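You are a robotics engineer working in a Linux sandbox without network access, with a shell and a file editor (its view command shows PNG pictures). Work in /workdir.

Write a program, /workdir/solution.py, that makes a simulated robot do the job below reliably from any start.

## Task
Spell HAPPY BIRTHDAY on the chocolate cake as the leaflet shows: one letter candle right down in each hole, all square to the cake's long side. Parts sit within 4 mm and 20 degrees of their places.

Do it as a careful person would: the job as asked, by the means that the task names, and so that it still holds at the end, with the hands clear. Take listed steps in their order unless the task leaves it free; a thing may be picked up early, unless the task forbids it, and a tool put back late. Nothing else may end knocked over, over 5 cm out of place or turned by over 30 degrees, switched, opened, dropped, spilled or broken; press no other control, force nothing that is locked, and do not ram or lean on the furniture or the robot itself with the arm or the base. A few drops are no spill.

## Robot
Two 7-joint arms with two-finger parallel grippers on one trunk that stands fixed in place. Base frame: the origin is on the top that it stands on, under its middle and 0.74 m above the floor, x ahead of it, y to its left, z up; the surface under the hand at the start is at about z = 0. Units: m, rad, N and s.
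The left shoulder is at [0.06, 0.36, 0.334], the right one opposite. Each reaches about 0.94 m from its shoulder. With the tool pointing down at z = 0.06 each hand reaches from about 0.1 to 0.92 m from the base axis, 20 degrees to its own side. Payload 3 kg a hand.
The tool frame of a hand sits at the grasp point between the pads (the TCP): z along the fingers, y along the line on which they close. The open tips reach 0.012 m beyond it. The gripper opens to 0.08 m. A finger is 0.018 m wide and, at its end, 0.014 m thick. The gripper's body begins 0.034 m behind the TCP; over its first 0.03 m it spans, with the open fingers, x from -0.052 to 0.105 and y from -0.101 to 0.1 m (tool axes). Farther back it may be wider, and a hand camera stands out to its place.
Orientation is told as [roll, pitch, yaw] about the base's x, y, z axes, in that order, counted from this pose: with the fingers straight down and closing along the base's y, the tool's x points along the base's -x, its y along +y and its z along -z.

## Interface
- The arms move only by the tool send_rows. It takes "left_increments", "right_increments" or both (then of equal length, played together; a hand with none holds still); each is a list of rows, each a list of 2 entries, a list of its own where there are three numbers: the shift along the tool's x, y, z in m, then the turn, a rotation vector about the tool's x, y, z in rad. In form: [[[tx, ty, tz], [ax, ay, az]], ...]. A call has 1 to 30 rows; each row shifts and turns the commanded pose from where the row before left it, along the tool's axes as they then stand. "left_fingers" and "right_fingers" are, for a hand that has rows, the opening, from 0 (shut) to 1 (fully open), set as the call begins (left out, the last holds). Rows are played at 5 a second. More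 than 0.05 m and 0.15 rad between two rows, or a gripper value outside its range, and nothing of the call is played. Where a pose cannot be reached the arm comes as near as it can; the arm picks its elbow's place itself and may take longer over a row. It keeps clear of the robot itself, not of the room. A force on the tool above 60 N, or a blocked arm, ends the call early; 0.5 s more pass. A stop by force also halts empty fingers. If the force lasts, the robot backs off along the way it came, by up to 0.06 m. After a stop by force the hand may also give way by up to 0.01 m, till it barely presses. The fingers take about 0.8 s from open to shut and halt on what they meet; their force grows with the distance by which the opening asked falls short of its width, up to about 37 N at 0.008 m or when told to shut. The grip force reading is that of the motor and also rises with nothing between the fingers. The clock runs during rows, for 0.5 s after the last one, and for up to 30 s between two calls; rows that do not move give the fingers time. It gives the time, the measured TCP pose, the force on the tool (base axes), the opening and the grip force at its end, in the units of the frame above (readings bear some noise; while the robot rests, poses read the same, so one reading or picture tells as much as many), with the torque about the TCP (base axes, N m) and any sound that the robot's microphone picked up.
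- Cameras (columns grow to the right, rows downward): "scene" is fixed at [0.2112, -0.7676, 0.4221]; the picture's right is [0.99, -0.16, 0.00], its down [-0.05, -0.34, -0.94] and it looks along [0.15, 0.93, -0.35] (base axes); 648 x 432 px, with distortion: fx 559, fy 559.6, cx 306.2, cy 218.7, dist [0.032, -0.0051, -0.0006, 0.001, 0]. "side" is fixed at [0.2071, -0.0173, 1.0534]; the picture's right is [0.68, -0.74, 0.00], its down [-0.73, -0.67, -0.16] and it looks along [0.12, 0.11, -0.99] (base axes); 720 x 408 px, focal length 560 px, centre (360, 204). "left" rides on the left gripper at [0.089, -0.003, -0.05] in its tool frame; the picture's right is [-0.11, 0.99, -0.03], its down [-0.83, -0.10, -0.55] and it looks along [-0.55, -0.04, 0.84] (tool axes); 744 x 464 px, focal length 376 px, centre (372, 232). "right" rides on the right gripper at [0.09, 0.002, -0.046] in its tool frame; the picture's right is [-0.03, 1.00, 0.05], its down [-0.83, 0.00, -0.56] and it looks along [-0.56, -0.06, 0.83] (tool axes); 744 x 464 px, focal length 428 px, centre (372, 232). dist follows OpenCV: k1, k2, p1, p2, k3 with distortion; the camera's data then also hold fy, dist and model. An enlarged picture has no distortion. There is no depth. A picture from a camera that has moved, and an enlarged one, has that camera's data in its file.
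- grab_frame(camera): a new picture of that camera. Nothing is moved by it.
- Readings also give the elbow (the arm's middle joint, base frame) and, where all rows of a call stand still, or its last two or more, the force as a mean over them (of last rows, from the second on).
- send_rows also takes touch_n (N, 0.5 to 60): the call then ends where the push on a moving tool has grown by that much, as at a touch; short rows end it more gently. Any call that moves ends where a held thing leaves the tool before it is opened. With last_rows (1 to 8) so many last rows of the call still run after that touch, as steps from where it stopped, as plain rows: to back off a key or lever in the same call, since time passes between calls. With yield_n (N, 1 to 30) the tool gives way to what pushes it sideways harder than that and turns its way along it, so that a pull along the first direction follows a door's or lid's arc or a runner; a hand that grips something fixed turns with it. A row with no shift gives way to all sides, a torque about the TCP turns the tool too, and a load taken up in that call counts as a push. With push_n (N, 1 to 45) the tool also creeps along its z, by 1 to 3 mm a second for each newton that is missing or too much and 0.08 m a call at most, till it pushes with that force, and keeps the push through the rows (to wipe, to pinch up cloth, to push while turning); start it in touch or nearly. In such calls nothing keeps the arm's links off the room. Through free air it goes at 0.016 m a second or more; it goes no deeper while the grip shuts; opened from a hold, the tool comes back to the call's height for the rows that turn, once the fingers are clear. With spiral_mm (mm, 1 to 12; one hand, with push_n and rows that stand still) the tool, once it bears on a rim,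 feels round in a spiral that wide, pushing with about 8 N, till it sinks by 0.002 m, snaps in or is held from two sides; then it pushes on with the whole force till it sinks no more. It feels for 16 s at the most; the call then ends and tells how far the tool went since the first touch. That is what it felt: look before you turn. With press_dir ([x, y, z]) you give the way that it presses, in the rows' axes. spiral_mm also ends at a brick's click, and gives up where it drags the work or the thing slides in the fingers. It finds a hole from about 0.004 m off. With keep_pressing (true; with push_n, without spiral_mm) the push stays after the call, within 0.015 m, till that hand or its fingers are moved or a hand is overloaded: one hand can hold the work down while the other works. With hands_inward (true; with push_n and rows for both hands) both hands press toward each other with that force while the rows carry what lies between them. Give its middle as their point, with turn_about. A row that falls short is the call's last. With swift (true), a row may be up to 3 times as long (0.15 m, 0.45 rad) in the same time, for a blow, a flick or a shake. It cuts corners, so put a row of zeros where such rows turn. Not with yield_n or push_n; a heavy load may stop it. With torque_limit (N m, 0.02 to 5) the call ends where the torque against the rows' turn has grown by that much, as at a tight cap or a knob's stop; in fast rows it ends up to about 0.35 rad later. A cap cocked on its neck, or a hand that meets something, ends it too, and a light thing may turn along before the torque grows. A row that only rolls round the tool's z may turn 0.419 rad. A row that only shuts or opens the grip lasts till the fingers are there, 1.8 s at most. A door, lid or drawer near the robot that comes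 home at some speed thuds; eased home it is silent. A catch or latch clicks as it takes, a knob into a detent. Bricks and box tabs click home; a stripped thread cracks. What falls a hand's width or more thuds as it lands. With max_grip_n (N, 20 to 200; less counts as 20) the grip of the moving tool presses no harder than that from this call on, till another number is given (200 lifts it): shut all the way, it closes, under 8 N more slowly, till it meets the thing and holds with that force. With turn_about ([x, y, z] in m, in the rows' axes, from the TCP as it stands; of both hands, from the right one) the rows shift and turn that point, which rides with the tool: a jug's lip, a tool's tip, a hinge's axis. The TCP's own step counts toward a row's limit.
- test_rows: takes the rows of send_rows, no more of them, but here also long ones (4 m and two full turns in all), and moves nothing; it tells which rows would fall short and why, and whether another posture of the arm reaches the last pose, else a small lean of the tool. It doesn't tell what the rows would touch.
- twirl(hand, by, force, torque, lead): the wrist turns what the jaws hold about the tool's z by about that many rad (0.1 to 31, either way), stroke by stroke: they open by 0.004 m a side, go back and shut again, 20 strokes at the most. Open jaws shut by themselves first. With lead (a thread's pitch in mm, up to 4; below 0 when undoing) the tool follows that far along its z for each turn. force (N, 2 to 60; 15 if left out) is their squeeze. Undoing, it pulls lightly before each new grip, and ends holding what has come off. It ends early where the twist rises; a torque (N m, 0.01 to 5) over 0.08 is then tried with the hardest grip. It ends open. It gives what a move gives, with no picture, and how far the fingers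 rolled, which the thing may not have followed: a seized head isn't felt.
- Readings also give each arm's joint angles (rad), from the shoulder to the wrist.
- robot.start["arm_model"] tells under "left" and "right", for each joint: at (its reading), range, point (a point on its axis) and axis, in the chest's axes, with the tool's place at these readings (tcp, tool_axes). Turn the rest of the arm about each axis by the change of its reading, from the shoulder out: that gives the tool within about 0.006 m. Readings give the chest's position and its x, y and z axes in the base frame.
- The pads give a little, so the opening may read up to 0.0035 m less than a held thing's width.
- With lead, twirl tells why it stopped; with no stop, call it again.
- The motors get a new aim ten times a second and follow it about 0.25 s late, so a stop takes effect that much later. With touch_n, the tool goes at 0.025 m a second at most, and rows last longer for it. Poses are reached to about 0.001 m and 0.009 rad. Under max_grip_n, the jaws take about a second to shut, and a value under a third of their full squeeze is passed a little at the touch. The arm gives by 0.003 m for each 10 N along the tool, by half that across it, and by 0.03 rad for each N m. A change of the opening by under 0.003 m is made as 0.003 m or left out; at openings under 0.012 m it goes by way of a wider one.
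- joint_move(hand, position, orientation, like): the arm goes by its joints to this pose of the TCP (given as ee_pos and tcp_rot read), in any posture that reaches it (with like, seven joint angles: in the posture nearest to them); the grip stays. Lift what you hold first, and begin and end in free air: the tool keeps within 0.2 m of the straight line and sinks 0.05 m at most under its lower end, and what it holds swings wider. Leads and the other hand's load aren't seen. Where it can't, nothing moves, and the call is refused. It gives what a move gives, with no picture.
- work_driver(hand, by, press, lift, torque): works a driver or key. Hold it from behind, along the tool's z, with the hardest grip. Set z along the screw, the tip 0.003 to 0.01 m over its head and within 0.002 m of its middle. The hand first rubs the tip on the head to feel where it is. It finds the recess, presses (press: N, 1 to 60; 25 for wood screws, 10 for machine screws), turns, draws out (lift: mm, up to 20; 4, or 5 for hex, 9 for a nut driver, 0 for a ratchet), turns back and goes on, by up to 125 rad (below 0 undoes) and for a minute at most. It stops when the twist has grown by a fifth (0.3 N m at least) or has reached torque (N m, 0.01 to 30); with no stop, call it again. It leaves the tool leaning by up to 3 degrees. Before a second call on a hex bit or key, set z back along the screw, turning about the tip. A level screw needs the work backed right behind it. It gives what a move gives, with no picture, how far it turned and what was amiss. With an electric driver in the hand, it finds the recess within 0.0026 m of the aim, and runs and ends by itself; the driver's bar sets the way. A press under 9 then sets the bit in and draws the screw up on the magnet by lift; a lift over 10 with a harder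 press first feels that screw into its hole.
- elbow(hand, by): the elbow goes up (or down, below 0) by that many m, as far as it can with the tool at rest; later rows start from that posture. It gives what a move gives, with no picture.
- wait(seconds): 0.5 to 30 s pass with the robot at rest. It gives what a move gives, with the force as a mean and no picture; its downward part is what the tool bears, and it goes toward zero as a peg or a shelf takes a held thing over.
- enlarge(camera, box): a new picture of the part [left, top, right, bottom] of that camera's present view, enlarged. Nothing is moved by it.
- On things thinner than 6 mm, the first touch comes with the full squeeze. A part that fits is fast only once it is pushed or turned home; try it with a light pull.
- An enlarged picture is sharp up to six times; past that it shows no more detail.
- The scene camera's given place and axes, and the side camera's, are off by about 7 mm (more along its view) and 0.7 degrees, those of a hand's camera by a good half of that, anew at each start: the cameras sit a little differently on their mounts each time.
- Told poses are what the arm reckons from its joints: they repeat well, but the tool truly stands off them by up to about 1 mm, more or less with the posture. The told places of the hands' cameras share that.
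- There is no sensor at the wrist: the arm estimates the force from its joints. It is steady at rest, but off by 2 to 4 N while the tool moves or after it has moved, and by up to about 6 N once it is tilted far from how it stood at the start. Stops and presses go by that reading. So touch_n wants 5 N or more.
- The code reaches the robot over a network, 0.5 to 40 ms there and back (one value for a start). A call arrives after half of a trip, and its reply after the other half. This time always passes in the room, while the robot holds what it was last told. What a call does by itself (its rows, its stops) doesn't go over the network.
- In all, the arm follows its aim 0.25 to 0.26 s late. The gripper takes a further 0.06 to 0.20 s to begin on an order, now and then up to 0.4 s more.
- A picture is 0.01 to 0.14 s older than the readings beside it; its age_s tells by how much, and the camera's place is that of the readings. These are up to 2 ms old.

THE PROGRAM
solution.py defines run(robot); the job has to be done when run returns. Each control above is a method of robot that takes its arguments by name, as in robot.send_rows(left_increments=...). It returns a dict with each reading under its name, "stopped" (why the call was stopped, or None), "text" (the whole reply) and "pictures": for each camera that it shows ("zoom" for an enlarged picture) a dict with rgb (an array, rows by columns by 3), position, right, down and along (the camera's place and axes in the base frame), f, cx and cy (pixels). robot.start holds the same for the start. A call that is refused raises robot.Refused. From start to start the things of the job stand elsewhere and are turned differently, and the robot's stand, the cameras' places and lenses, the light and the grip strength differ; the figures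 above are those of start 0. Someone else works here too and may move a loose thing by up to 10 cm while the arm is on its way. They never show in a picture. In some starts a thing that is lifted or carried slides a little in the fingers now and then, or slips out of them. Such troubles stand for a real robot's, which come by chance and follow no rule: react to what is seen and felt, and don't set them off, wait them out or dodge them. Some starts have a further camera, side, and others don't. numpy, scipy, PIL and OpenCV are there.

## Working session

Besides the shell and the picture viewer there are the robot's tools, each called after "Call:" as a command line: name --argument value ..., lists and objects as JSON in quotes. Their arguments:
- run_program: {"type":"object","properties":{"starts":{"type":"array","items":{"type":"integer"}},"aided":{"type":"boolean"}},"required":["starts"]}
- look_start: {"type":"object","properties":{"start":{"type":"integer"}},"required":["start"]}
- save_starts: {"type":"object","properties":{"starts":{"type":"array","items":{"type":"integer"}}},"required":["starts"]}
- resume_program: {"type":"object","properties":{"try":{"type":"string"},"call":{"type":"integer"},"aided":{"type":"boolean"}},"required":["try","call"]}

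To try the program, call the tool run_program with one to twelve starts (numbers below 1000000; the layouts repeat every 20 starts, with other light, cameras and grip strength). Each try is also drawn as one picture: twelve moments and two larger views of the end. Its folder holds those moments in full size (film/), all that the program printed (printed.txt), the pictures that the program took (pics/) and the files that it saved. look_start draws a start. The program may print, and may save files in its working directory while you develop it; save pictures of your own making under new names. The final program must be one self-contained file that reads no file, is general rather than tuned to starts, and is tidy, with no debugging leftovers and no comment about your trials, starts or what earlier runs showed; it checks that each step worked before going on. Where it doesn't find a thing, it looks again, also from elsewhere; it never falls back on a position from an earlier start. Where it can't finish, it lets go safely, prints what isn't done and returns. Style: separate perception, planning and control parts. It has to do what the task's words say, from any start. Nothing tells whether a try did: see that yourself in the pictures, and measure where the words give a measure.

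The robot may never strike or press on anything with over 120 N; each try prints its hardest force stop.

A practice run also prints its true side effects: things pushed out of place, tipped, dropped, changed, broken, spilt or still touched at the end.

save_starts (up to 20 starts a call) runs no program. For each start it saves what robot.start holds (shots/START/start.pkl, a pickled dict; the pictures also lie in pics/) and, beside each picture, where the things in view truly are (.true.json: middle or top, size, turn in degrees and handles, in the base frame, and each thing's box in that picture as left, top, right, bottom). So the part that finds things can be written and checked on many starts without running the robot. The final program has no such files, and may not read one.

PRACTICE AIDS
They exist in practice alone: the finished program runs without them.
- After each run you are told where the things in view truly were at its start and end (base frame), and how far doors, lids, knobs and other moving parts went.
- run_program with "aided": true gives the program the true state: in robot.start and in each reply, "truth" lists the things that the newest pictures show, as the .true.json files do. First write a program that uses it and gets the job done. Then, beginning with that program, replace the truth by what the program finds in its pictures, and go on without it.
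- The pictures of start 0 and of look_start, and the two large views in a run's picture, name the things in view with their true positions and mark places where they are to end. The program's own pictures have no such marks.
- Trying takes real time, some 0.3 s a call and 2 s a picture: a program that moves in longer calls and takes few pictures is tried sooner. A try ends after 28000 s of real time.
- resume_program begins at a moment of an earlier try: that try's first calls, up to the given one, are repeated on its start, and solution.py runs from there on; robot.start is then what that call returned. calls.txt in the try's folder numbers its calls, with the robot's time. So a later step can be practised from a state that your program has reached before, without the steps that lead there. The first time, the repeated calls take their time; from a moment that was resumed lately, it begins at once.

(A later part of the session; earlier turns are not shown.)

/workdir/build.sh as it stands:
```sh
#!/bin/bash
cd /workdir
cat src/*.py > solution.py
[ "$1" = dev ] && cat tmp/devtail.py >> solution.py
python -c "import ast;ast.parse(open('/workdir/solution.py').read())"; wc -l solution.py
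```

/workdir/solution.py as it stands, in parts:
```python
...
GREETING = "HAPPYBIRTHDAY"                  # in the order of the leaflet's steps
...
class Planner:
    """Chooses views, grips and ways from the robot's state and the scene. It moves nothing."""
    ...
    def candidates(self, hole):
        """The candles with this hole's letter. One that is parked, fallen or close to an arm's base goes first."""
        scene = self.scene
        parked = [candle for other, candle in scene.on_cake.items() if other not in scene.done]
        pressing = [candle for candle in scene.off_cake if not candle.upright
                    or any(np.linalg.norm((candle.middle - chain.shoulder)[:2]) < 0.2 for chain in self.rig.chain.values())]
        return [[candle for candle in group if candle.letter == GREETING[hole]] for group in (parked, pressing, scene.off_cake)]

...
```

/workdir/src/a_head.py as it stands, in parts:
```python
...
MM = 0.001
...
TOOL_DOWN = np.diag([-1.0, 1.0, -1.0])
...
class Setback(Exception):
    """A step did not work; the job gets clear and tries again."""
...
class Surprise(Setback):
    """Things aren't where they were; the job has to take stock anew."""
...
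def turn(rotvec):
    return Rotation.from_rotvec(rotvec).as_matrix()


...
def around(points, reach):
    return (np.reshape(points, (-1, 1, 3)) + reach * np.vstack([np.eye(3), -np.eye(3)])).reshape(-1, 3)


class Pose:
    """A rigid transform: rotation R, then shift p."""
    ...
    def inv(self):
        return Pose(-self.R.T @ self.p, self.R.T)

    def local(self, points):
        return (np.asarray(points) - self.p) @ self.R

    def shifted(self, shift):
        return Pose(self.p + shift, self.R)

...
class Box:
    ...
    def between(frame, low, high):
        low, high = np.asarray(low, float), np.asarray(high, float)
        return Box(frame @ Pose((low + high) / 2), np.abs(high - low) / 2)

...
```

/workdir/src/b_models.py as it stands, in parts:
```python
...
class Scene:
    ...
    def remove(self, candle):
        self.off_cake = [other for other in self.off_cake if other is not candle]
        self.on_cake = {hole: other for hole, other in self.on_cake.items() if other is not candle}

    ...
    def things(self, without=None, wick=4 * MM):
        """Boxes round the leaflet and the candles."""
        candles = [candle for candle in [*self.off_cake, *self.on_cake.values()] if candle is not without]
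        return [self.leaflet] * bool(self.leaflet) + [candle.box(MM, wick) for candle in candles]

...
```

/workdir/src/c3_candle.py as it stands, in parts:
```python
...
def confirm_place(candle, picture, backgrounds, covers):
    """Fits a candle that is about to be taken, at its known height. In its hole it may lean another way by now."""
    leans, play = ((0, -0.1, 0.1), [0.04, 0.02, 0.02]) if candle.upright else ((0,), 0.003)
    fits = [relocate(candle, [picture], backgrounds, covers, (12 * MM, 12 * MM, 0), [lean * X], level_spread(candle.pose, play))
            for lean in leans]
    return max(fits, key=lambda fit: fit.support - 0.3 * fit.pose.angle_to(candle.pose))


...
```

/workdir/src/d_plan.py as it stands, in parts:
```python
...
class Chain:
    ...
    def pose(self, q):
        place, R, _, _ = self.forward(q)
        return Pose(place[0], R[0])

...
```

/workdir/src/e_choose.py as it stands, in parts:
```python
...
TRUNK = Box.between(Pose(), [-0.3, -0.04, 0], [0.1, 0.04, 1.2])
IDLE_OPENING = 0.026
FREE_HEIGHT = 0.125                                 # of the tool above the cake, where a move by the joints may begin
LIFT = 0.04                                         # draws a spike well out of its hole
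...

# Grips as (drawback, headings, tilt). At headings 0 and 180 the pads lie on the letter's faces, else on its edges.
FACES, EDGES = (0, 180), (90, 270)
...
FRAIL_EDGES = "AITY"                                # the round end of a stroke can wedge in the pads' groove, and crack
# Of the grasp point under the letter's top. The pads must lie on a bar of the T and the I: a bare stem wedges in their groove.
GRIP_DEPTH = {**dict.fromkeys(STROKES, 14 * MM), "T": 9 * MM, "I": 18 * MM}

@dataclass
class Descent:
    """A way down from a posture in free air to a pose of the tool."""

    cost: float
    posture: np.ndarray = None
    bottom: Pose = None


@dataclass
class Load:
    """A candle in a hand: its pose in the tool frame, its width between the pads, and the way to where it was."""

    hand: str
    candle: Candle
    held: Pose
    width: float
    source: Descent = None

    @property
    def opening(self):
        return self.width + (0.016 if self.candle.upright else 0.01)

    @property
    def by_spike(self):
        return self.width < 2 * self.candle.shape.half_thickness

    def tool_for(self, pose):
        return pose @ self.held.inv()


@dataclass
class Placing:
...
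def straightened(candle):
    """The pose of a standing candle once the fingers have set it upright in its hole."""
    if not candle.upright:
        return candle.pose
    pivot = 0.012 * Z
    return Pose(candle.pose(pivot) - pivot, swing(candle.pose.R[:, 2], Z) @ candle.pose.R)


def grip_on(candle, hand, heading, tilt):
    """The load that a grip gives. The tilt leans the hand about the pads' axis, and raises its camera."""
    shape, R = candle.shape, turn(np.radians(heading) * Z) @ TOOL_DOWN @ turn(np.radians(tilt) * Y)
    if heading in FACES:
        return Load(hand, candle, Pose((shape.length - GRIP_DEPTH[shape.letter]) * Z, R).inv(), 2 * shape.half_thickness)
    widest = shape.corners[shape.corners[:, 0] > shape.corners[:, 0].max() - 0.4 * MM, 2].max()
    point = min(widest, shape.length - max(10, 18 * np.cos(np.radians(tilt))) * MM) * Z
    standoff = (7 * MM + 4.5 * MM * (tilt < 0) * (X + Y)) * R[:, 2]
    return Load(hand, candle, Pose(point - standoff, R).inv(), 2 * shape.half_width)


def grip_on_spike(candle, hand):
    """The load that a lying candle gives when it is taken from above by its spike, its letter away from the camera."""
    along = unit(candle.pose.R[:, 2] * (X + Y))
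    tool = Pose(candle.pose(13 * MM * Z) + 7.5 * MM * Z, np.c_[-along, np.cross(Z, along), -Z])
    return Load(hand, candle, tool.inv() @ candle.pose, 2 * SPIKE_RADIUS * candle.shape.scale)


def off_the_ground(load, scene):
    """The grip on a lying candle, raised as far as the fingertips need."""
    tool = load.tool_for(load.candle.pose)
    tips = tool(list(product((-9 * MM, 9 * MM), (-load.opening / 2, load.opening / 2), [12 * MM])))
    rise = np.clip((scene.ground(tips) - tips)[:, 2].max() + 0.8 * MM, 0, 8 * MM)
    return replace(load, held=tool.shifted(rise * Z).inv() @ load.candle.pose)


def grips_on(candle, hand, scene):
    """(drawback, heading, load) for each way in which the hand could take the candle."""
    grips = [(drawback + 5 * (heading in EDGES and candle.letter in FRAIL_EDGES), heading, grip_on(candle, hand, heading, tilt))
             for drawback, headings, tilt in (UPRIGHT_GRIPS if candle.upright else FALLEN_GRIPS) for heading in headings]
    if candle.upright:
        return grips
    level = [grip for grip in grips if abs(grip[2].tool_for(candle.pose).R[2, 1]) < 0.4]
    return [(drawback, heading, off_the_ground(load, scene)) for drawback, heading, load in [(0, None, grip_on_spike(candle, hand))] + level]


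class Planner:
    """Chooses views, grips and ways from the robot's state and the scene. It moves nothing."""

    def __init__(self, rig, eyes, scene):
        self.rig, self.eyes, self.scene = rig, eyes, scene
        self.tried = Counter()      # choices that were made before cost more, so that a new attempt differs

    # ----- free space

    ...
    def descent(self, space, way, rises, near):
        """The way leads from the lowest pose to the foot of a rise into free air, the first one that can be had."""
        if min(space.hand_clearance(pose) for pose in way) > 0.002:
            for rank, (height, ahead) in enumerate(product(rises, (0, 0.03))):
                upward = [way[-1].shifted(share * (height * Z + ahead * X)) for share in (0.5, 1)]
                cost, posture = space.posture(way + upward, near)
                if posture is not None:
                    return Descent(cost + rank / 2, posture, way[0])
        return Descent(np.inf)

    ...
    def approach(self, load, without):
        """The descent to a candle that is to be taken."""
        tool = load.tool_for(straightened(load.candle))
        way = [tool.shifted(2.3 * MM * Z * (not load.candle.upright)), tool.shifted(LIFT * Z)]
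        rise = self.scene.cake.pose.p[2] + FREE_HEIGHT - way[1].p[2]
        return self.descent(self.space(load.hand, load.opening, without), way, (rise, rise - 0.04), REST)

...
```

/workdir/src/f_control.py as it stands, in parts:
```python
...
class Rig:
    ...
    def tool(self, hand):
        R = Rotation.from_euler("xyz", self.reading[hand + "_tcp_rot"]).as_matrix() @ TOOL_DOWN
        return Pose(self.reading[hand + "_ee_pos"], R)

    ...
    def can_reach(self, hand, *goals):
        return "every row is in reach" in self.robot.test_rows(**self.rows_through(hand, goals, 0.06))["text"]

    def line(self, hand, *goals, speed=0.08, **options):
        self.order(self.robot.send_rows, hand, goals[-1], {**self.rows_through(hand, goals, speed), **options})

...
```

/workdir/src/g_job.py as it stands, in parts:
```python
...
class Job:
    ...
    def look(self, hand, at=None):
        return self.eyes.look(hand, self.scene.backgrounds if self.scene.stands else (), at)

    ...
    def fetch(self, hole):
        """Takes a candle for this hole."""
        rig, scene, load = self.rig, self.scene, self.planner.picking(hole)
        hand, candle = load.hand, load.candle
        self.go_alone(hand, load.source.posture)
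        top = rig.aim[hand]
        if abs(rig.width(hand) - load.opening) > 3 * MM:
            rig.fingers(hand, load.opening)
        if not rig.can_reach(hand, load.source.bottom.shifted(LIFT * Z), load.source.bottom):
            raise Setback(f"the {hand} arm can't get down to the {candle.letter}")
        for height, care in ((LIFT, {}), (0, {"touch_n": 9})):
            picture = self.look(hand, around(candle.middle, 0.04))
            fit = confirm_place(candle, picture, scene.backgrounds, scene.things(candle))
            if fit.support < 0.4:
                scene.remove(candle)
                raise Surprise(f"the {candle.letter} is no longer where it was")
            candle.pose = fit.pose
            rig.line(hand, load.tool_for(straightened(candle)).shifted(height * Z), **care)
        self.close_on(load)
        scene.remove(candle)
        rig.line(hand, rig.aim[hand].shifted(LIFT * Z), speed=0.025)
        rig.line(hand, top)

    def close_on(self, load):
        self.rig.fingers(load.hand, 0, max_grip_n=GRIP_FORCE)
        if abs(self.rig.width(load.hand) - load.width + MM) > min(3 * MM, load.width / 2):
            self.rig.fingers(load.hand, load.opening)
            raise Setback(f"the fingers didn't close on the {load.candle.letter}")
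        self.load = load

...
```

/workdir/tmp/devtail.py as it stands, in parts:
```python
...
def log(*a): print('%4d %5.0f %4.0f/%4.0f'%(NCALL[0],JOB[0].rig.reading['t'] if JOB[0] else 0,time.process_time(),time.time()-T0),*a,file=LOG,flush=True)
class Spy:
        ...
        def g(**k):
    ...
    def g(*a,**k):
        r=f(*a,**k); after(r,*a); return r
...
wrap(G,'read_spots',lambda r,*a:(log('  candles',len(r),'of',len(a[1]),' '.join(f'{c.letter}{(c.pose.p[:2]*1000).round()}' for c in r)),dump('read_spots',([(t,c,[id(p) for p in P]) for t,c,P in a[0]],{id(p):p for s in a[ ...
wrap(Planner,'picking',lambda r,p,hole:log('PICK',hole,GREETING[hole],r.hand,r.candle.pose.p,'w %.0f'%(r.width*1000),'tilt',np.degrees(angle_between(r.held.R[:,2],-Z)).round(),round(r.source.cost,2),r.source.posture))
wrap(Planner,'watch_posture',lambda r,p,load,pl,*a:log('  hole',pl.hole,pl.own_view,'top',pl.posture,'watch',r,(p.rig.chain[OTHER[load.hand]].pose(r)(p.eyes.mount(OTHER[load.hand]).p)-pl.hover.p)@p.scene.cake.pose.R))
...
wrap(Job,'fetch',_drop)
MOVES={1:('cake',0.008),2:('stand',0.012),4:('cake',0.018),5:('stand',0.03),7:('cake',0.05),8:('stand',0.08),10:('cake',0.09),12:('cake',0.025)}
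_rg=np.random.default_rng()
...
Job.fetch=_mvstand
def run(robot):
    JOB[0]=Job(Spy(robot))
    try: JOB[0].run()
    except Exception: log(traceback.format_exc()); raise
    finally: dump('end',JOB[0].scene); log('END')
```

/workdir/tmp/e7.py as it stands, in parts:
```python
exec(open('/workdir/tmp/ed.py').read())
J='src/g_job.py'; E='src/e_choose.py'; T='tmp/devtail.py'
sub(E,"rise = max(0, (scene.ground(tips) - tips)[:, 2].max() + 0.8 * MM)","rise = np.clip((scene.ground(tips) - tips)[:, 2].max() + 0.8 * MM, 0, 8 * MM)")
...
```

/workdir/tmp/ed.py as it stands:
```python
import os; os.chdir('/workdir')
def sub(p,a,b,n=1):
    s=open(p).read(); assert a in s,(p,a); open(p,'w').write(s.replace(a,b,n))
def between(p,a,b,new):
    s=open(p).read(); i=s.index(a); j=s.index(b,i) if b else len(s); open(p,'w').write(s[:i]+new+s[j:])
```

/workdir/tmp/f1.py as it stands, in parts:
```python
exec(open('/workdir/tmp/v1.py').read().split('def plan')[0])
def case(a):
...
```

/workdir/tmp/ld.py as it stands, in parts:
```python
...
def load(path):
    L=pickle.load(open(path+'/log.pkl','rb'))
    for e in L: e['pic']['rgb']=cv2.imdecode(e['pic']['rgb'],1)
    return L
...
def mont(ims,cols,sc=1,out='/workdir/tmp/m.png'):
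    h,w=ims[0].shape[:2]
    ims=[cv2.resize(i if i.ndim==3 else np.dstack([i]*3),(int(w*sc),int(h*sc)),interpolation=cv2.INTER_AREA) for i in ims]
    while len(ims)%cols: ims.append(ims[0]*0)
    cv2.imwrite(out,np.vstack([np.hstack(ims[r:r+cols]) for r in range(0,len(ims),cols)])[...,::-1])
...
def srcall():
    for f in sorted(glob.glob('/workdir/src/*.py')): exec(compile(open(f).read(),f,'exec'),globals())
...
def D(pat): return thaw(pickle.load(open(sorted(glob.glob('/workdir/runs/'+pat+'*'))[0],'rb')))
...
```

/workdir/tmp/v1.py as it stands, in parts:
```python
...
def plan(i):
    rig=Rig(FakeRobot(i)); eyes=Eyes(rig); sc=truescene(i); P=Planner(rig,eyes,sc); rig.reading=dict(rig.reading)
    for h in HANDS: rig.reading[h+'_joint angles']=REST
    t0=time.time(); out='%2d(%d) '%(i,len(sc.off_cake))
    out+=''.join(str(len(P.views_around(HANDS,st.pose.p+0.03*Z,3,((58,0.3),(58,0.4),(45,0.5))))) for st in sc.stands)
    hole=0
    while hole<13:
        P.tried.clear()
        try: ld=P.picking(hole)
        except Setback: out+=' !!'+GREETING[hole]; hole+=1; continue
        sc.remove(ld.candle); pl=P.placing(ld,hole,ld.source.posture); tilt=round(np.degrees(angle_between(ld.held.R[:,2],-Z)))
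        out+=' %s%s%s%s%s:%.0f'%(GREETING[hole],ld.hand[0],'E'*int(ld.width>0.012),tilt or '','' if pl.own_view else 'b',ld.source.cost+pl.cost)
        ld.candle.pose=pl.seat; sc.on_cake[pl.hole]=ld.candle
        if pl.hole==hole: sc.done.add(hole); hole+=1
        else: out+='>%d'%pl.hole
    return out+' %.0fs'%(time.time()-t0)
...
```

```bash
cd /workdir; cp -r src tmp/src_bak_c; grep -n "\.bottom\|FRAIL\|UPRIGHT_GRIPS\|grip_on(\|grips_on(\|straightened" src/*.py | cut -c1-150; cat > tmp/e1.py <<'EOF'
exec(open('/workdir/tmp/ed.py').read())
p='src/e_choose.py'
between(p,'# Grips as (drawback','# Of the grasp point','''# Grips as (drawback, heading, tilt), in degrees. At headings 0 and 180 the pads meet the letter's faces. For the other
# headings, which are of use close to an arm's base, a standing candle is first spun in its hole.
FACES, EDGES = (0, 180), (90, 270)
PLAIN_GRIPS = [(drawback, heading, tilt) for drawback, tilt in ((0, 0), (0.4, 12), (0.8, 24), (1.6, 36)) for heading in FACES]
SPINNING_GRIPS = [(2.5 + abs(tilt) / 40, heading, tilt) for tilt in (0, -12, -24, -30, -34, 24, 48, 57, 62)
                  for heading in range(0, 360, 10) if heading not in FACES]
FALLEN_GRIPS = [(4 + abs(abs(tilt) - 90) / 30, heading, tilt) for tilt in (90, -90, 105, -75, 120, -60, 135, -45)
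                for heading in FACES + EDGES]
SLENDER = "AITY"        # little of these reaches out to the sides: it's easily missed, and can crack in the pads' groove
''')
between(p,'@dataclass\nclass Descent','@dataclass\nclass Placing','''@dataclass
class Descent:
    """The posture in free air from which the tool can go down a given way."""

    cost: float
    posture: np.ndarray = None


@dataclass
class Load:
    """A candle in a hand: its pose in the tool frame, its width between the pads, and the way to where it was."""

    hand: str
    candle: Candle
    held: Pose
    width: float
    spin: float = 0.0           # by this much the candle is still to be turned in its hole, before it can be gripped
    source: Descent = None

    @property
    def opening(self):
        return self.width + (0.024 if self.spin else 0.016 if self.candle.upright else 0.01)

    @property
    def by_spike(self):
        return self.width < 2 * self.candle.shape.half_thickness

    def tool_for(self, pose):
        return pose @ self.held.inv()


''')
between(p,'def grip_on(','def grip_on_spike','''def grip_on(candle, hand, heading, tilt):
    """The load that a grip gives. The tilt leans the hand about the pads' axis, and raises its camera."""
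    spin = (heading + 90) % 180 - 90 if candle.upright else 0
    shape, R = candle.shape, turn(np.radians(heading - spin) * Z) @ TOOL_DOWN @ turn(np.radians(tilt) * Y)
    if heading - spin in EDGES:
        widest = shape.corners[shape.corners[:, 0] > shape.corners[:, 0].max() - 0.4 * MM, 2].max()
        point = min(widest, shape.length - max(10, 18 * np.cos(np.radians(tilt))) * MM) * Z
        return Load(hand, candle, Pose(point - 7 * MM * R[:, 2], R).inv(), 2 * shape.half_width)
    standoff = min(8, abs(tilt) / 4) * MM * bool(spin) * (Z / 2 - np.sign(R[0, 2]) * X)
    point = (shape.length - GRIP_DEPTH[shape.letter]) * Z + standoff
    return Load(hand, candle, Pose(point, R).inv(), 2 * shape.half_thickness, np.radians(spin))


def way_in(load):
    """The tool's poses from where it comes down to where it grips. In between, the edge of one finger spins the candle."""
    shape, grip, shifts = load.candle.shape, load.held.inv(), []
    if load.spin:
        ahead = np.sign(grip.R[0] @ (Z - 0.01 * X))
        side, lead = -ahead * np.sign(load.spin), (ahead * grip(FINGERTIP)[:, 0]).max()
        contact = ahead * (shape.half_width - 3 * MM) * X + side * (shape.half_thickness + MM) * Y
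        for angle in np.linspace(load.spin + 0.3 * np.sign(load.spin), 0, 5):
            x, y, _ = turn(-angle * Z) @ contact
            shifts.append(ahead * min(ahead * x - lead, 0) * X + (y - side * load.opening / 2) * Y)
    return [straightened(load.candle) @ Pose(R=turn(load.spin * Z)) @ grip.shifted(shift) for shift in [*shifts, 0]]


''')
sub(p,'''    tips = tool(list(product((-9 * MM, 9 * MM), (-load.opening / 2, load.opening / 2), [12 * MM])))''',
'''    tips = tool(np.vstack([FINGERTIP + side * load.opening / 2 * Y for side in (-1, 1)]))''')
sub(p,'IDLE_OPENING = 0.026\n','''FINGERTIP = np.array([(-9, 0, 12), (9, 0, 12)]) * MM   # its corners, in the tool frame
IDLE_OPENING = 0.026
''')
between(p,'def grips_on','class Planner','''def grips_on(candle, hand, scene):
    """(drawback, heading, load) for each way in which the hand could take the candle."""
    slender = 5 * (candle.letter in SLENDER)
    if candle.upright:
        return [(drawback + slender * (heading not in FACES and abs(tilt) > 12), heading, grip_on(candle, hand, heading, tilt))
                for drawback, heading, tilt in PLAIN_GRIPS + SPINNING_GRIPS]
    grips = [(drawback + slender * (heading in EDGES), heading, grip_on(candle, hand, heading, tilt))
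             for drawback, heading, tilt in FALLEN_GRIPS]
    level = [grip for grip in grips if abs(grip[2].tool_for(candle.pose).R[2, 1]) < 0.4]
    return [(drawback, heading, off_the_ground(load, scene)) for drawback, heading, load in [(0, None, grip_on_spike(candle, hand))] + level]


''')
sub(p,'return Descent(cost + rank / 2, posture, way[0])','return Descent(cost + rank / 2, posture)')
sub(p,'''        tool = load.tool_for(straightened(load.candle))
        way = [tool.shifted(2.3 * MM * Z * (not load.candle.upright)), tool.shifted(LIFT * Z)]
        rise = self.scene.cake.pose.p[2] + FREE_HEIGHT - way[1].p[2]
''','''        low = way_in(load)
        way = [tool.shifted(2.3 * MM * Z * (not load.candle.upright)) for tool in low] + [low[-1].shifted(LIFT * Z)]
        rise = self.scene.cake.pose.p[2] + FREE_HEIGHT - way[-1].p[2]
''')
p='src/g_job.py'
between(p,'        if not rig.can_reach(hand, load.source.bottom','    def close_on','''        if not rig.can_reach(hand, way_in(load)[0].shifted(LIFT * Z), *way_in(load)):
            raise Setback(f"the {hand} arm can't get down to the {candle.letter}")
        for height, care in ((LIFT, {}), (0, {"touch_n": 9})):
            self.check_place(candle, hand)
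            rig.line(hand, way_in(load)[0].shifted(height * Z), **care)
        if load.spin:
            rig.line(hand, *way_in(load)[1:], speed=0.012, touch_n=7)
            candle.pose, load.spin = rig.aim[hand] @ load.held, 0.0
            self.check_place(candle, hand)
        self.close_on(load)
        scene.remove(candle)
        rig.line(hand, rig.aim[hand].shifted(LIFT * Z), speed=0.025)
        rig.line(hand, top)

    def check_place(self, candle, hand):
        scene = self.scene
        fit = confirm_place(candle, self.look(hand, around(candle.middle, 0.04)), scene.backgrounds, scene.things(candle))
        if fit.support < 0.4:
            scene.remove(candle)
            raise Surprise(f"the {candle.letter} is no longer where it was")
        candle.pose = fit.pose

''')
sub('tmp/devtail.py',"MOVES={1:","MOVES={}\n_M={1:")
sub('tmp/devtail.py',"'tilt',np.degrees","'spin',round(np.degrees(r.spin)),'tilt',np.degrees")
sub('tmp/v1.py',"'E'*int(ld.width>0.012)","'(%d)'%round(np.degrees(ld.spin)) if ld.spin else ''")
EOF
python tmp/e1.py; grep -n "def shifted" -A3 src/a_head.py;  grep -n "def confirm_place" -A14 src/c3_candle.py; python tmp/v1.py 9 29 12 2
```

```text
src/e_choose.py:15:UPRIGHT_GRIPS = ((0, FACES, 0), (0.4, FACES, 12), (0.8, FACES, 24), (1.6, FACES, 36),
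src/e_choose.py:18:FRAIL_EDGES = "AITY"                                # the round end of a stroke can wedge in the pads' groove, and crack
src/e_choose.py:66:def straightened(candle):
src/e_choose.py:74:def grip_on(candle, hand, heading, tilt):
src/e_choose.py:100:def grips_on(candle, hand, scene):
src/e_choose.py:102:    grips = [(drawback + 5 * (heading in EDGES and candle.letter in FRAIL_EDGES), heading, grip_on(candle, hand, heading, tilt))
src/e_choose.py:103:             for drawback, headings, tilt in (UPRIGHT_GRIPS if candle.upright else FALLEN_GRIPS) for heading in headings]
src/e_choose.py:299:                if any(np.isfinite(self.approach(grip_on(parked, hand, heading, 0), load.candle).cost)
src/e_choose.py:326:        tool = load.tool_for(straightened(load.candle))
src/e_choose.py:344:                for drawback, heading, load in grips_on(candle, hand, self.scene):
src/e_choose.py:386:        for drawback, heading, taken in grips_on(stood, taker, self.scene):
src/g_job.py:179:        if not rig.can_reach(hand, load.source.bottom.shifted(LIFT * Z), load.source.bottom):
src/g_job.py:188:            rig.line(hand, load.tool_for(straightened(candle)).shifted(height * Z), **care)
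src/g_job.py:333:        bottom = load.tool_for(straightened(load.candle))
97:    def shifted(self, shift):
98-        return Pose(self.p + shift, self.R)
99-
100-    def angle_to(self, other):
204:def confirm_place(candle, picture, backgrounds, covers):
205-    """Fits a candle that is about to be taken, at its known height. In its hole it may lean another way by now."""
206-    leans, play = ((0, -0.1, 0.1), [0.04, 0.02, 0.02]) if candle.upright else ((0,), 0.003)
207-    fits = [relocate(candle, [picture], backgrounds, covers, (12 * MM, 12 * MM, 0), [lean * X], level_spread(candle.pose, play))
208-            for lean in leans]
209-    return max(fits, key=lambda fit: fit.support - 0.3 * fit.pose.angle_to(candle.pose))
210-
211-
212-def locate_seated(candle, pictures, backgrounds, covers):
213-    """Fits a candle that was set in a hole, where it may have stuck or turned."""
214-    spread = (0.003, 0.003, 0.01, 0.04, 0.04, 0.5)
215-    near, far = (relocate(candle, pictures, backgrounds, covers, np.array([3, 3, height]) * MM, np.outer(np.radians(headings), Z), spread)
216-                 for height, headings in ((2, [0]), (12, range(-40, 41, 10))))
217-    return far if far.support > near.support + 0.05 else near
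218-
 9(13) 33 Hr:3 Al(-70)12b:5 Pr:3 Pr(80)30:5 Yl:3 Br:2 Ir:3 Rl(-70)30:6 Tl:2 Hr:4 Dl12:3 Ar12:2 Yl12b:3 101s
29(13) 33 Hr:3 Al(-70)12b:5 Pr:3 Pr(80)24:4 Yr:3 Br:2 Ir:3 Rl(-70)30b:8 Tl:2 Hr:4 Dl12:3 Ar12:2 Yl:3 102s
12(13) 33 Hl(-90)34:4 Al:3 Pl:3 Pr:3 Yr:4 Br(60)12:3 Ir:4 Rl:5 Tr:3 Hl:3 Dl:2 Ar:3 Yr12b:5 163s
 2(13) 33 Hl:3 Al:3 Pr:3 Pl12:5 Yl12:3 Br12:5 Ir:5 Rl(-70)12:5 Tl:3 Hr12:5 Dl:3 Ar12:3 Yr:6 196s
```

```bash
cd /workdir; cat > tmp/e1.py <<'EOF'
exec(open('/workdir/tmp/ed.py').read())
if 'FORCE_SPIN' not in open('tmp/devtail.py').read():
  sub('tmp/devtail.py','def run(robot):','''FORCE_SPIN=True
_pick=Planner.picking; _PG=list(PLAIN_GRIPS); _SG=list(SPINNING_GRIPS)
def _forced(p,hole):
    if FORCE_SPIN and not p.tried and hole<12 and not p.candidates(hole)[1]:
        PLAIN_GRIPS[:]=[(d+9,h,t) for d,h,t in _PG]
        ok=[g for g in _SG if 50<=g[1]%180<=130 and (abs(g[2])<=12 or GREETING[hole] not in SLENDER)]
        SPINNING_GRIPS[:]=[(k*0.5,*ok[i][1:]) for k,i in enumerate(_rg.permutation(len(ok))[:12])]
    else: PLAIN_GRIPS[:]=_PG; SPINNING_GRIPS[:]=_SG
    return _pick(p,hole)
Planner.picking=_forced
def run(robot):''')
EOF
python tmp/e1.py; ./build.sh dev; grep -n "^MOVES\|^DROPS\|^FORCE_SPIN" solution.py
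```

```text
2278 solution.py
2235:DROPS={}
2244:MOVES={}
2264:FORCE_SPIN=True
```

Call:
run_program --starts '[229,300]' --aided true

```text
start 229: the program ran to its end; ended at 2607 s after 1446 calls; force stops 0; side effects: candle r8 was dropped, not set down; picture: runs/033_start229/film.png
truly, at the start (base frame, m): chocolate sheet cake middle [0.32, -0.093, 0.036], turned -93.0 degrees; letter h candle middle [0.327, -0.444, 0.037], turned -102.0 degrees; letter a candle middle [0.397, 0.122, 0.037], turned -95.0 degrees; letter p candle middle [0.249, -0.433, 0.037], turned -106.0 degrees; letter p candle middle [0.321, 0.132, 0.037], turned -106.0 degrees; letter y candle middle [0.414, 0.245, 0.037], turned -109.0 degrees; letter b candle middle [0.243, 0.141, 0.037], turned -109.0 degrees; letter i candle middle [0.319, -0.504, 0.037], turned -95.0 degrees; letter r candle middle [0.176, -0.363, 0.037], turned -99.0 degrees; letter t candle middle [0.405, 0.185, 0.037], turned -102.0 degrees; letter h candle middle [0.336, 0.254, 0.037], turned -99.0 degrees; letter d candle middle [0.332, -0.379, 0.037], turned -84.0 degrees; letter a candle middle [0.253, -0.371, 0.037], turned -88.0 degrees; letter y candle middle [0.329, 0.191, 0.037], turned -88.0 degrees; birthday greeting leaflet middle [0.555, -0.182, 0.131], turned -100.0 degrees; small candle stand middle [0.248, -0.435, 0.012], turned -96.0 degrees
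truly, at the end (base frame, m): chocolate sheet cake middle [0.32, -0.093, 0.036], turned -93.0 degrees; letter h candle middle [0.285, -0.107, 0.075], turned -93.0 degrees; letter a candle middle [0.282, -0.169, 0.075], turned -93.0 degrees; letter p candle middle [0.352, -0.126, 0.075], turned -94.0 degrees; letter p candle middle [0.354, -0.094, 0.075], turned -93.0 degrees; letter y candle middle [0.349, -0.158, 0.075], turned -94.0 degrees; letter b candle middle [0.293, 0.019, 0.075], turned -92.0 degrees; letter i candle middle [0.29, -0.012, 0.075], turned -93.0 degrees; letter r candle middle [0.197, -0.339, 0.03], turned -76.0 degrees; letter t candle middle [0.288, -0.075, 0.075], turned -94.0 degrees; letter h candle middle [0.358, -0.031, 0.075], turned -94.0 degrees; letter d candle middle [0.283, -0.138, 0.075], turned -93.0 degrees; letter a candle middle [0.356, -0.063, 0.075], turned -93.0 degrees; letter y candle middle [0.28, -0.202, 0.075], turned -93.0 degrees
Setback: the A is no longer where it was
Setback: the fingers didn't close on the P
Setback: the P is no longer where it was
Setback: the Y is no longer where it was
Setback: the right arm can't get down to the I
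Setback: the fingers didn't close on the R
Setback: the left arm can't get down to the R
Setback: the left arm can't get down to the R
Setback: the left arm can't get down to the R
Setback: no R was found within reach
Setback: no R was found within reach
Setback: no R was found within reach
Setback: no R was found within reach
Setback: the T is no longer where it was
Setback: the D is no longer where it was
Setback: the A is no longer where it was
Setback: no R was found within reach
Setback: no R was found within reach
Setback: no R was found within reach
Setback: no R was found within reach
Setback: no R was found within reach
Setback: no R was found within reach
Setback: no R was found within reach
Setback: no R was found within reach
Not set: R (place 8)

start 300: the program ran to its end; ended at 1201 s after 763 calls; force stops 0; side effects: none; picture: runs/033_start300/film.png
truly, at the start (base frame, m): chocolate sheet cake middle [0.383, 0.068, 0.037], turned -81.0 degrees; letter h candle middle [0.397, -0.239, 0.038], turned -90.0 degrees; letter a candle middle [0.412, 0.288, 0.038], turned -88.0 degrees; letter p candle middle [0.323, -0.245, 0.038], turned -94.0 degrees; letter p candle middle [0.337, 0.288, 0.038], turned -89.0 degrees; letter y candle middle [0.412, 0.407, 0.038], turned -102.0 degrees; letter b candle middle [0.26, 0.288, 0.038], turned -85.0 degrees; letter i candle middle [0.405, -0.297, 0.038], turned -70.0 degrees; letter r candle middle [0.24, -0.193, 0.038], turned -87.0 degrees; letter t candle middle [0.413, 0.348, 0.038], turned -95.0 degrees; letter h candle middle [0.336, 0.407, 0.038], turned -92.0 degrees; letter d candle middle [0.39, -0.176, 0.038], turned -73.0 degrees; letter a candle middle [0.314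, -0.185, 0.038], turned -64.0 degrees; letter y candle middle [0.337, 0.346, 0.038], turned -81.0 degrees; birthday greeting leaflet middle [0.609, 0.072, 0.133], turned -84.0 degrees; large candle stand middle [0.337, 0.348, 0.013], turned -90.0 degrees
truly, at the end (base frame, m): chocolate sheet cake middle [0.383, 0.068, 0.037], turned -81.0 degrees; letter h candle middle [0.353, 0.049, 0.074], turned -82.0 degrees; letter a candle middle [0.411, 0.104, 0.074], turned -80.0 degrees; letter p candle middle [0.415, 0.073, 0.074], turned -81.0 degrees; letter p candle middle [0.42, 0.044, 0.074], turned -82.0 degrees; letter y candle middle [0.425, 0.012, 0.074], turned -82.0 degrees; letter b candle middle [0.335, 0.169, 0.074], turned -81.0 degrees; letter i candle middle [0.341, 0.139, 0.074], turned -81.0 degrees; letter r candle middle [0.344, 0.108, 0.074], turned -82.0 degrees; letter t candle middle [0.349, 0.079, 0.074], turned -81.0 degrees; letter h candle middle [0.407, 0.134, 0.074], turned -81.0 degrees; letter d candle middle [0.358, 0.019, 0.074], turned -80.0 degrees; letter a candle middle [0.363, -0.013, 0.074], turned -82.0 degrees; letter y candle middle [0.367, -0.043, 0.074], turned -81.0 degrees
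Setback: the Y is no longer where it was
Setback: the fingers didn't close on the B
Setback: the B is no longer where it was
Setback: the D is no longer where it was
Setback: the A is no longer where it was
HAPPY BIRTHDAY stands on the cake.
```

```bash
cd /workdir; cat > tmp/sp.py <<'EOF'
import re,sys,glob
for f in sorted(glob.glob(f'/workdir/runs/{sys.argv[1]}*/log.txt')):
    print(f); L=[re.sub(' +',' ',l.replace('array','')).strip() for l in open(f)]
    for i,l in enumerate(L):
        m=re.search(r'PICK \d+ (\w) (\w).* spin (-?\d+) tilt (\d+)',l)
        if not m or m[3]=='0': continue
        out=f'{l.split()[0]} {m[1]}{m[2]} s{m[3]} t{m[4]}'; n=0
        for k in L[i+1:i+12]:
            if 'PICK' in k: break
            if 'confirm' in k:
                n+=1; y=re.search(r'yaw (\S+)',k)
                if n==2: y0=float(y[1]) if y else 0
                if n>=3: out+=' | '+k.split()[0]+' '+re.search(r'sup \S+',k)[0]+' '+re.search(r'mid \[.*?\] rot \[.*?\]',k)[0]+(' short %d'%((int(m[3])-float(y[1])+y0+180)%360-180) if y else '')
            elif 'send_' in k:
                w=re.search(r'\] (0\.\d+) (\[.*?\])',k)
                if n==2: force=w[2]
                if n>=3: out+=' w '+w[1]; break
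            elif 'SETBACK' in k and 'refused' not in k: out+=' '+k.split('SETBACK')[1][9:40]; break
        print(out)
EOF
python tmp/sp.py 033
```

```text
/workdir/runs/033_start229/log.txt
67 Hl s-60 t12 | 79 sup 0.58 mid [ 3.7 -7.3 0. ] rot [2. 0. 2.2] short -27 w 0.0094
104 Al s-70 t12 | 117 sup 0.24 mid [ 2.3 -9.8 0.1] rot [-8.6 0.1 0.8] short -65  the A is no longer where it wa
153 Al s-40 t12 | 166 sup 0.48 mid [-0.9 -6.4 -0. ] rot [-1.5 0.2 10.1] short -40 w 0.0094
191 Pl s50 t0 | 203 sup 0.42 mid [-1.6 9.2 -0. ] rot [-6.3 0. 2.7] short 46 w 0.0094
227 Pr s-70 t30 | 240 sup 0.53 mid [ 4.5 -10.5 0.1] rot [ 2. -0. -0.3] short -65 the fingers didn't close on the
244 Pr s-30 t30  the P is no longer where it wa
407 Yr s-90 t0 | 420 sup 0.35 mid [ 1.9 3.2 -0. ] rot [-0.5 -0. -0.2] short -89  the Y is no longer where it wa
530 Ir s-70 t0 the right arm can't get down to
568 Rl s-70 t34 | 580 sup 0.52 mid [ -3.7 -10.4 0. ] rot [ 0.7 -0.1 -3.9] short -60 the fingers didn't close on the
584 Rl s10 t30 the left arm can't get down to 
589 Rl s20 t34 the left arm can't get down to 
591 Rl s10 t30 the left arm can't get down to 
806 Tl s50 t0 | 817 sup 0.33 mid [-12.9 1.8 -0. ] rot [-4.8 0.1 0.6] short 37  the T is no longer where it wa
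887 Hr s70 t12 | 899 sup 0.49 mid [ -1.8 -10.8 -0. ] rot [ 5.4 -0.2 2.1] short 41 w 0.0094
923 Dr s-60 t24 | 936 sup 0.37 mid [-2.1 0.2 0. ] rot [ 0.4 0. -1.5] short -55  the D is no longer where it wa
1021 Al s80 t0 | 1034 sup 0.39 mid [5.5 8.2 0. ] rot [ 7. -0.2 3.3] short 73  the A is no longer where it wa
/workdir/runs/033_start300/log.txt
73 Hl s-50 t24 | 84 sup 0.63 mid [-0.3 -9.8 -0.1] rot [ 5.1 -0. -6.2] short -28 w 0.0091
109 Ar s-70 t12 | 121 sup 0.48 mid [-1.8 7.1 -0. ] rot [ 1.1 -0.2 6.2] short -34 w 0.0091
145 Pr s80 t24 | 156 sup 0.56 mid [-3. 2.8 0.1] rot [ 1. 0. -4.3] short 27 w 0.0091
181 Pl s70 t24 | 193 sup 0.42 mid [-4.5 0.2 -0.2] rot [ 5.2 0.9 -17.8] short 23 w 0.0091
226 Yr s80 t0 | 238 sup 0.25 mid [ 2.7 -2.3 0. ] rot [-0.2 0. 2.7] short 79  the Y is no longer where it wa
310 Br s-80 t12 | 321 sup 0.65 mid [ 7.1 -10.6 0. ] rot [-1.5 -0.4 -8.3] short -75 the fingers didn't close on the
407 Ir s-60 t0 | 419 sup 0.51 mid [-2.8 0.9 0.1] rot [ 0.6 0. 12.4] short -26 w 0.0091
443 Rl s-70 t30 | 455 sup 0.57 mid [ 3.1 -10.1 0. ] rot [ 1.5 -0. 1.5] short -57 w 0.0091
476 Tl s-60 t0 | 488 sup 0.41 mid [-1.2 -3.9 0. ] rot [ 5.6 -0.6 11.4] short -37 w 0.0091
512 Hr s-60 t0 | 524 sup 0.67 mid [-0.9 -0.7 0.1] rot [-6.2 0.2 2.9] short -24 w 0.0091
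547 Dl s80 t0 | 559 sup 0.38 mid [ 8.6 -11.7 -0. ] rot [-0.1 0. -3.3] short 45  the D is no longer where it wa
627 Al s70 t0 | 640 sup 0.38 mid [ 7.1 -5.4 -0.1] rot [-4.5 -0.1 -3.3] short 31  the A is no longer where it wa
```

```bash
cd /workdir; F='s/ +/ /g; s/^ ?([0-9]+) [0-9]+ [0-9]+\/ ?[0-9]+/\1/; s/array//g'; sed -E "$F" runs/033_start300/log.txt | awk '($1>=512 && $1<=527) || ($1>=310 && $1<=324)' | cut -c1-190; cat > tmp/q.py <<'EOF'
exec(open('/workdir/tmp/ld.py').read()); srcall()
ims=[]
for n in ('0521','0524','0318','0321'):
    c,p,*_=D(f'033_start300/d{n}_confirm'); ims.append(p.rgb[::-1,::-1])
mont(ims,2,0.7)
c,p,*_=D(f'033_start300/d0521_confirm')
l=grip_on(c,'right',300,0); print(np.degrees(l.spin),l.opening)
for w in way_in(l): print(c.pose.local(w.p)*1000, [c.pose.local(w([x,s*l.opening/2,0]))[:2].round(4)*1000 for s in (-1,1) for x in (-.009,.009)])
EOF
python tmp/q.py
```

```text
310 seated Y sup 0.97 [] tip [0.1 0.3 0.8] mid [1.5 0.5 0.8] rot [-0.2 1.7 -0. ] true err [0.1 0.4 0.6] tilt 2 yaw -82.0
310 PICK 5 B right [0.26 0.288 0.007] w 9 spin -80 tilt 12.0 1.59 [ 0.804 0.685 0.538 1.529 -0.171 1.125 -2.062]
316 confirm B sup 0.88 [] tip [-0.4 0.6 0. ] mid [-0.4 0.9 0. ] rot [-0.3 -0. -0.5] true err [0.2 1.8 0.5] tilt 3 yaw -85.0
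318 confirm B sup 0.63 [] tip [ 1.7 -0.4 -0.2] mid [ 1.1 0.2 -0.2] rot [-0.8 -0.6 3.2] true err [0.3 0.4 0.3] tilt 3 yaw -85.0
321 confirm B sup 0.65 [] tip [ 7.4 -11.9 0. ] mid [ 7.1 -10.6 0. ] rot [-1.5 -0.4 -8.3] true err [-7.2 6.8 0.3] tilt 5 yaw -90.0
323 SETBACK Setback the fingers didn't close on the B [([ 0.145, -0.7 , 0.003, 2.002, 0.003, 1.497, 0. ]), ([ 0.836, 0.908, 0.49 , 1.525, -0.276, 0.932, -2.084])]
512 seated T sup 0.95 [] tip [-0.5 -0.1 0.9] mid [-1. 0. 0.9] rot [-0.2 -0.6 0.5] true err [-0.5 0.8 0.6] tilt 1 yaw -81.0
512 PICK 9 H right [ 0.398 -0.237 0.007] w 9 spin -60 tilt 0.0 0.88 [ 0.327 -0.327 0.025 2.833 0.013 0.635 -0.184]
519 confirm H sup 0.90 [] tip [-0.8 -1.3 0.1] mid [-0.4 -1.8 0.1] rot [ 0.6 0.4 -0.1] true err [0.2 0.4 0. ] tilt 4 yaw -90.0
521 confirm H sup 0.94 [] tip [ 0. 0.3 -0. ] mid [ 0.1 0. -0. ] rot [0.3 0.1 0. ] true err [0.3 0.4 0. ] tilt 4 yaw -90.0
524 confirm H sup 0.67 [] tip [-1. -5.7 0.4] mid [-0.9 -0.7 0.1] rot [-6.2 0.2 2.9] true err [-2.1 4.8 1.3] tilt 7 yaw -126.0
526 send_ [ 0.396 -0.238 0.096] 0.0091 [0.4, 0.8, -1.4] [(([-1.7, -0.3, 19. ]), 5)]
527 send_ [ 0.398 -0.238 0.193] 0.0091 [1.5, 0.7, -3.2] [(([-1.2, -0.6, 19.2]), 5)]
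-59.99999999999999 0.0331323047334459
[-13.0969   9.1622  47.9509] [array([-22.9,  -6.9]), array([-31.9,   8.7]), array([5.7, 9.7]), array([-3.2, 25.2])]
[-10.8273   6.1937  48.1867] [array([-20.7,  -9.9]), array([-29.7,   5.7]), array([8. , 6.7]), array([-1. , 22.3])]
[-9.6672  2.6397 48.3897] [array([-19.5, -13.4]), array([-28.5,   2.1]), array([9.2, 3.1]), array([ 0.2, 18.7])]
[-9.747  -1.1007 48.5368] [array([-19.6, -17.2]), array([-28.6,  -1.6]), array([ 9.1, -0.6]), array([ 0.1, 15. ])]
[-11.3986  -4.0158  48.5705] [array([-21.2, -20.1]), array([-30.2,  -4.5]), array([ 7.4, -3.5]), array([-1.5, 12.1])]
[-1.879   1.4895 48.8335] [array([-11.7, -14.6]), array([-20.7,   1. ]), array([16.9,  2. ]), array([ 8. , 17.6])]
```

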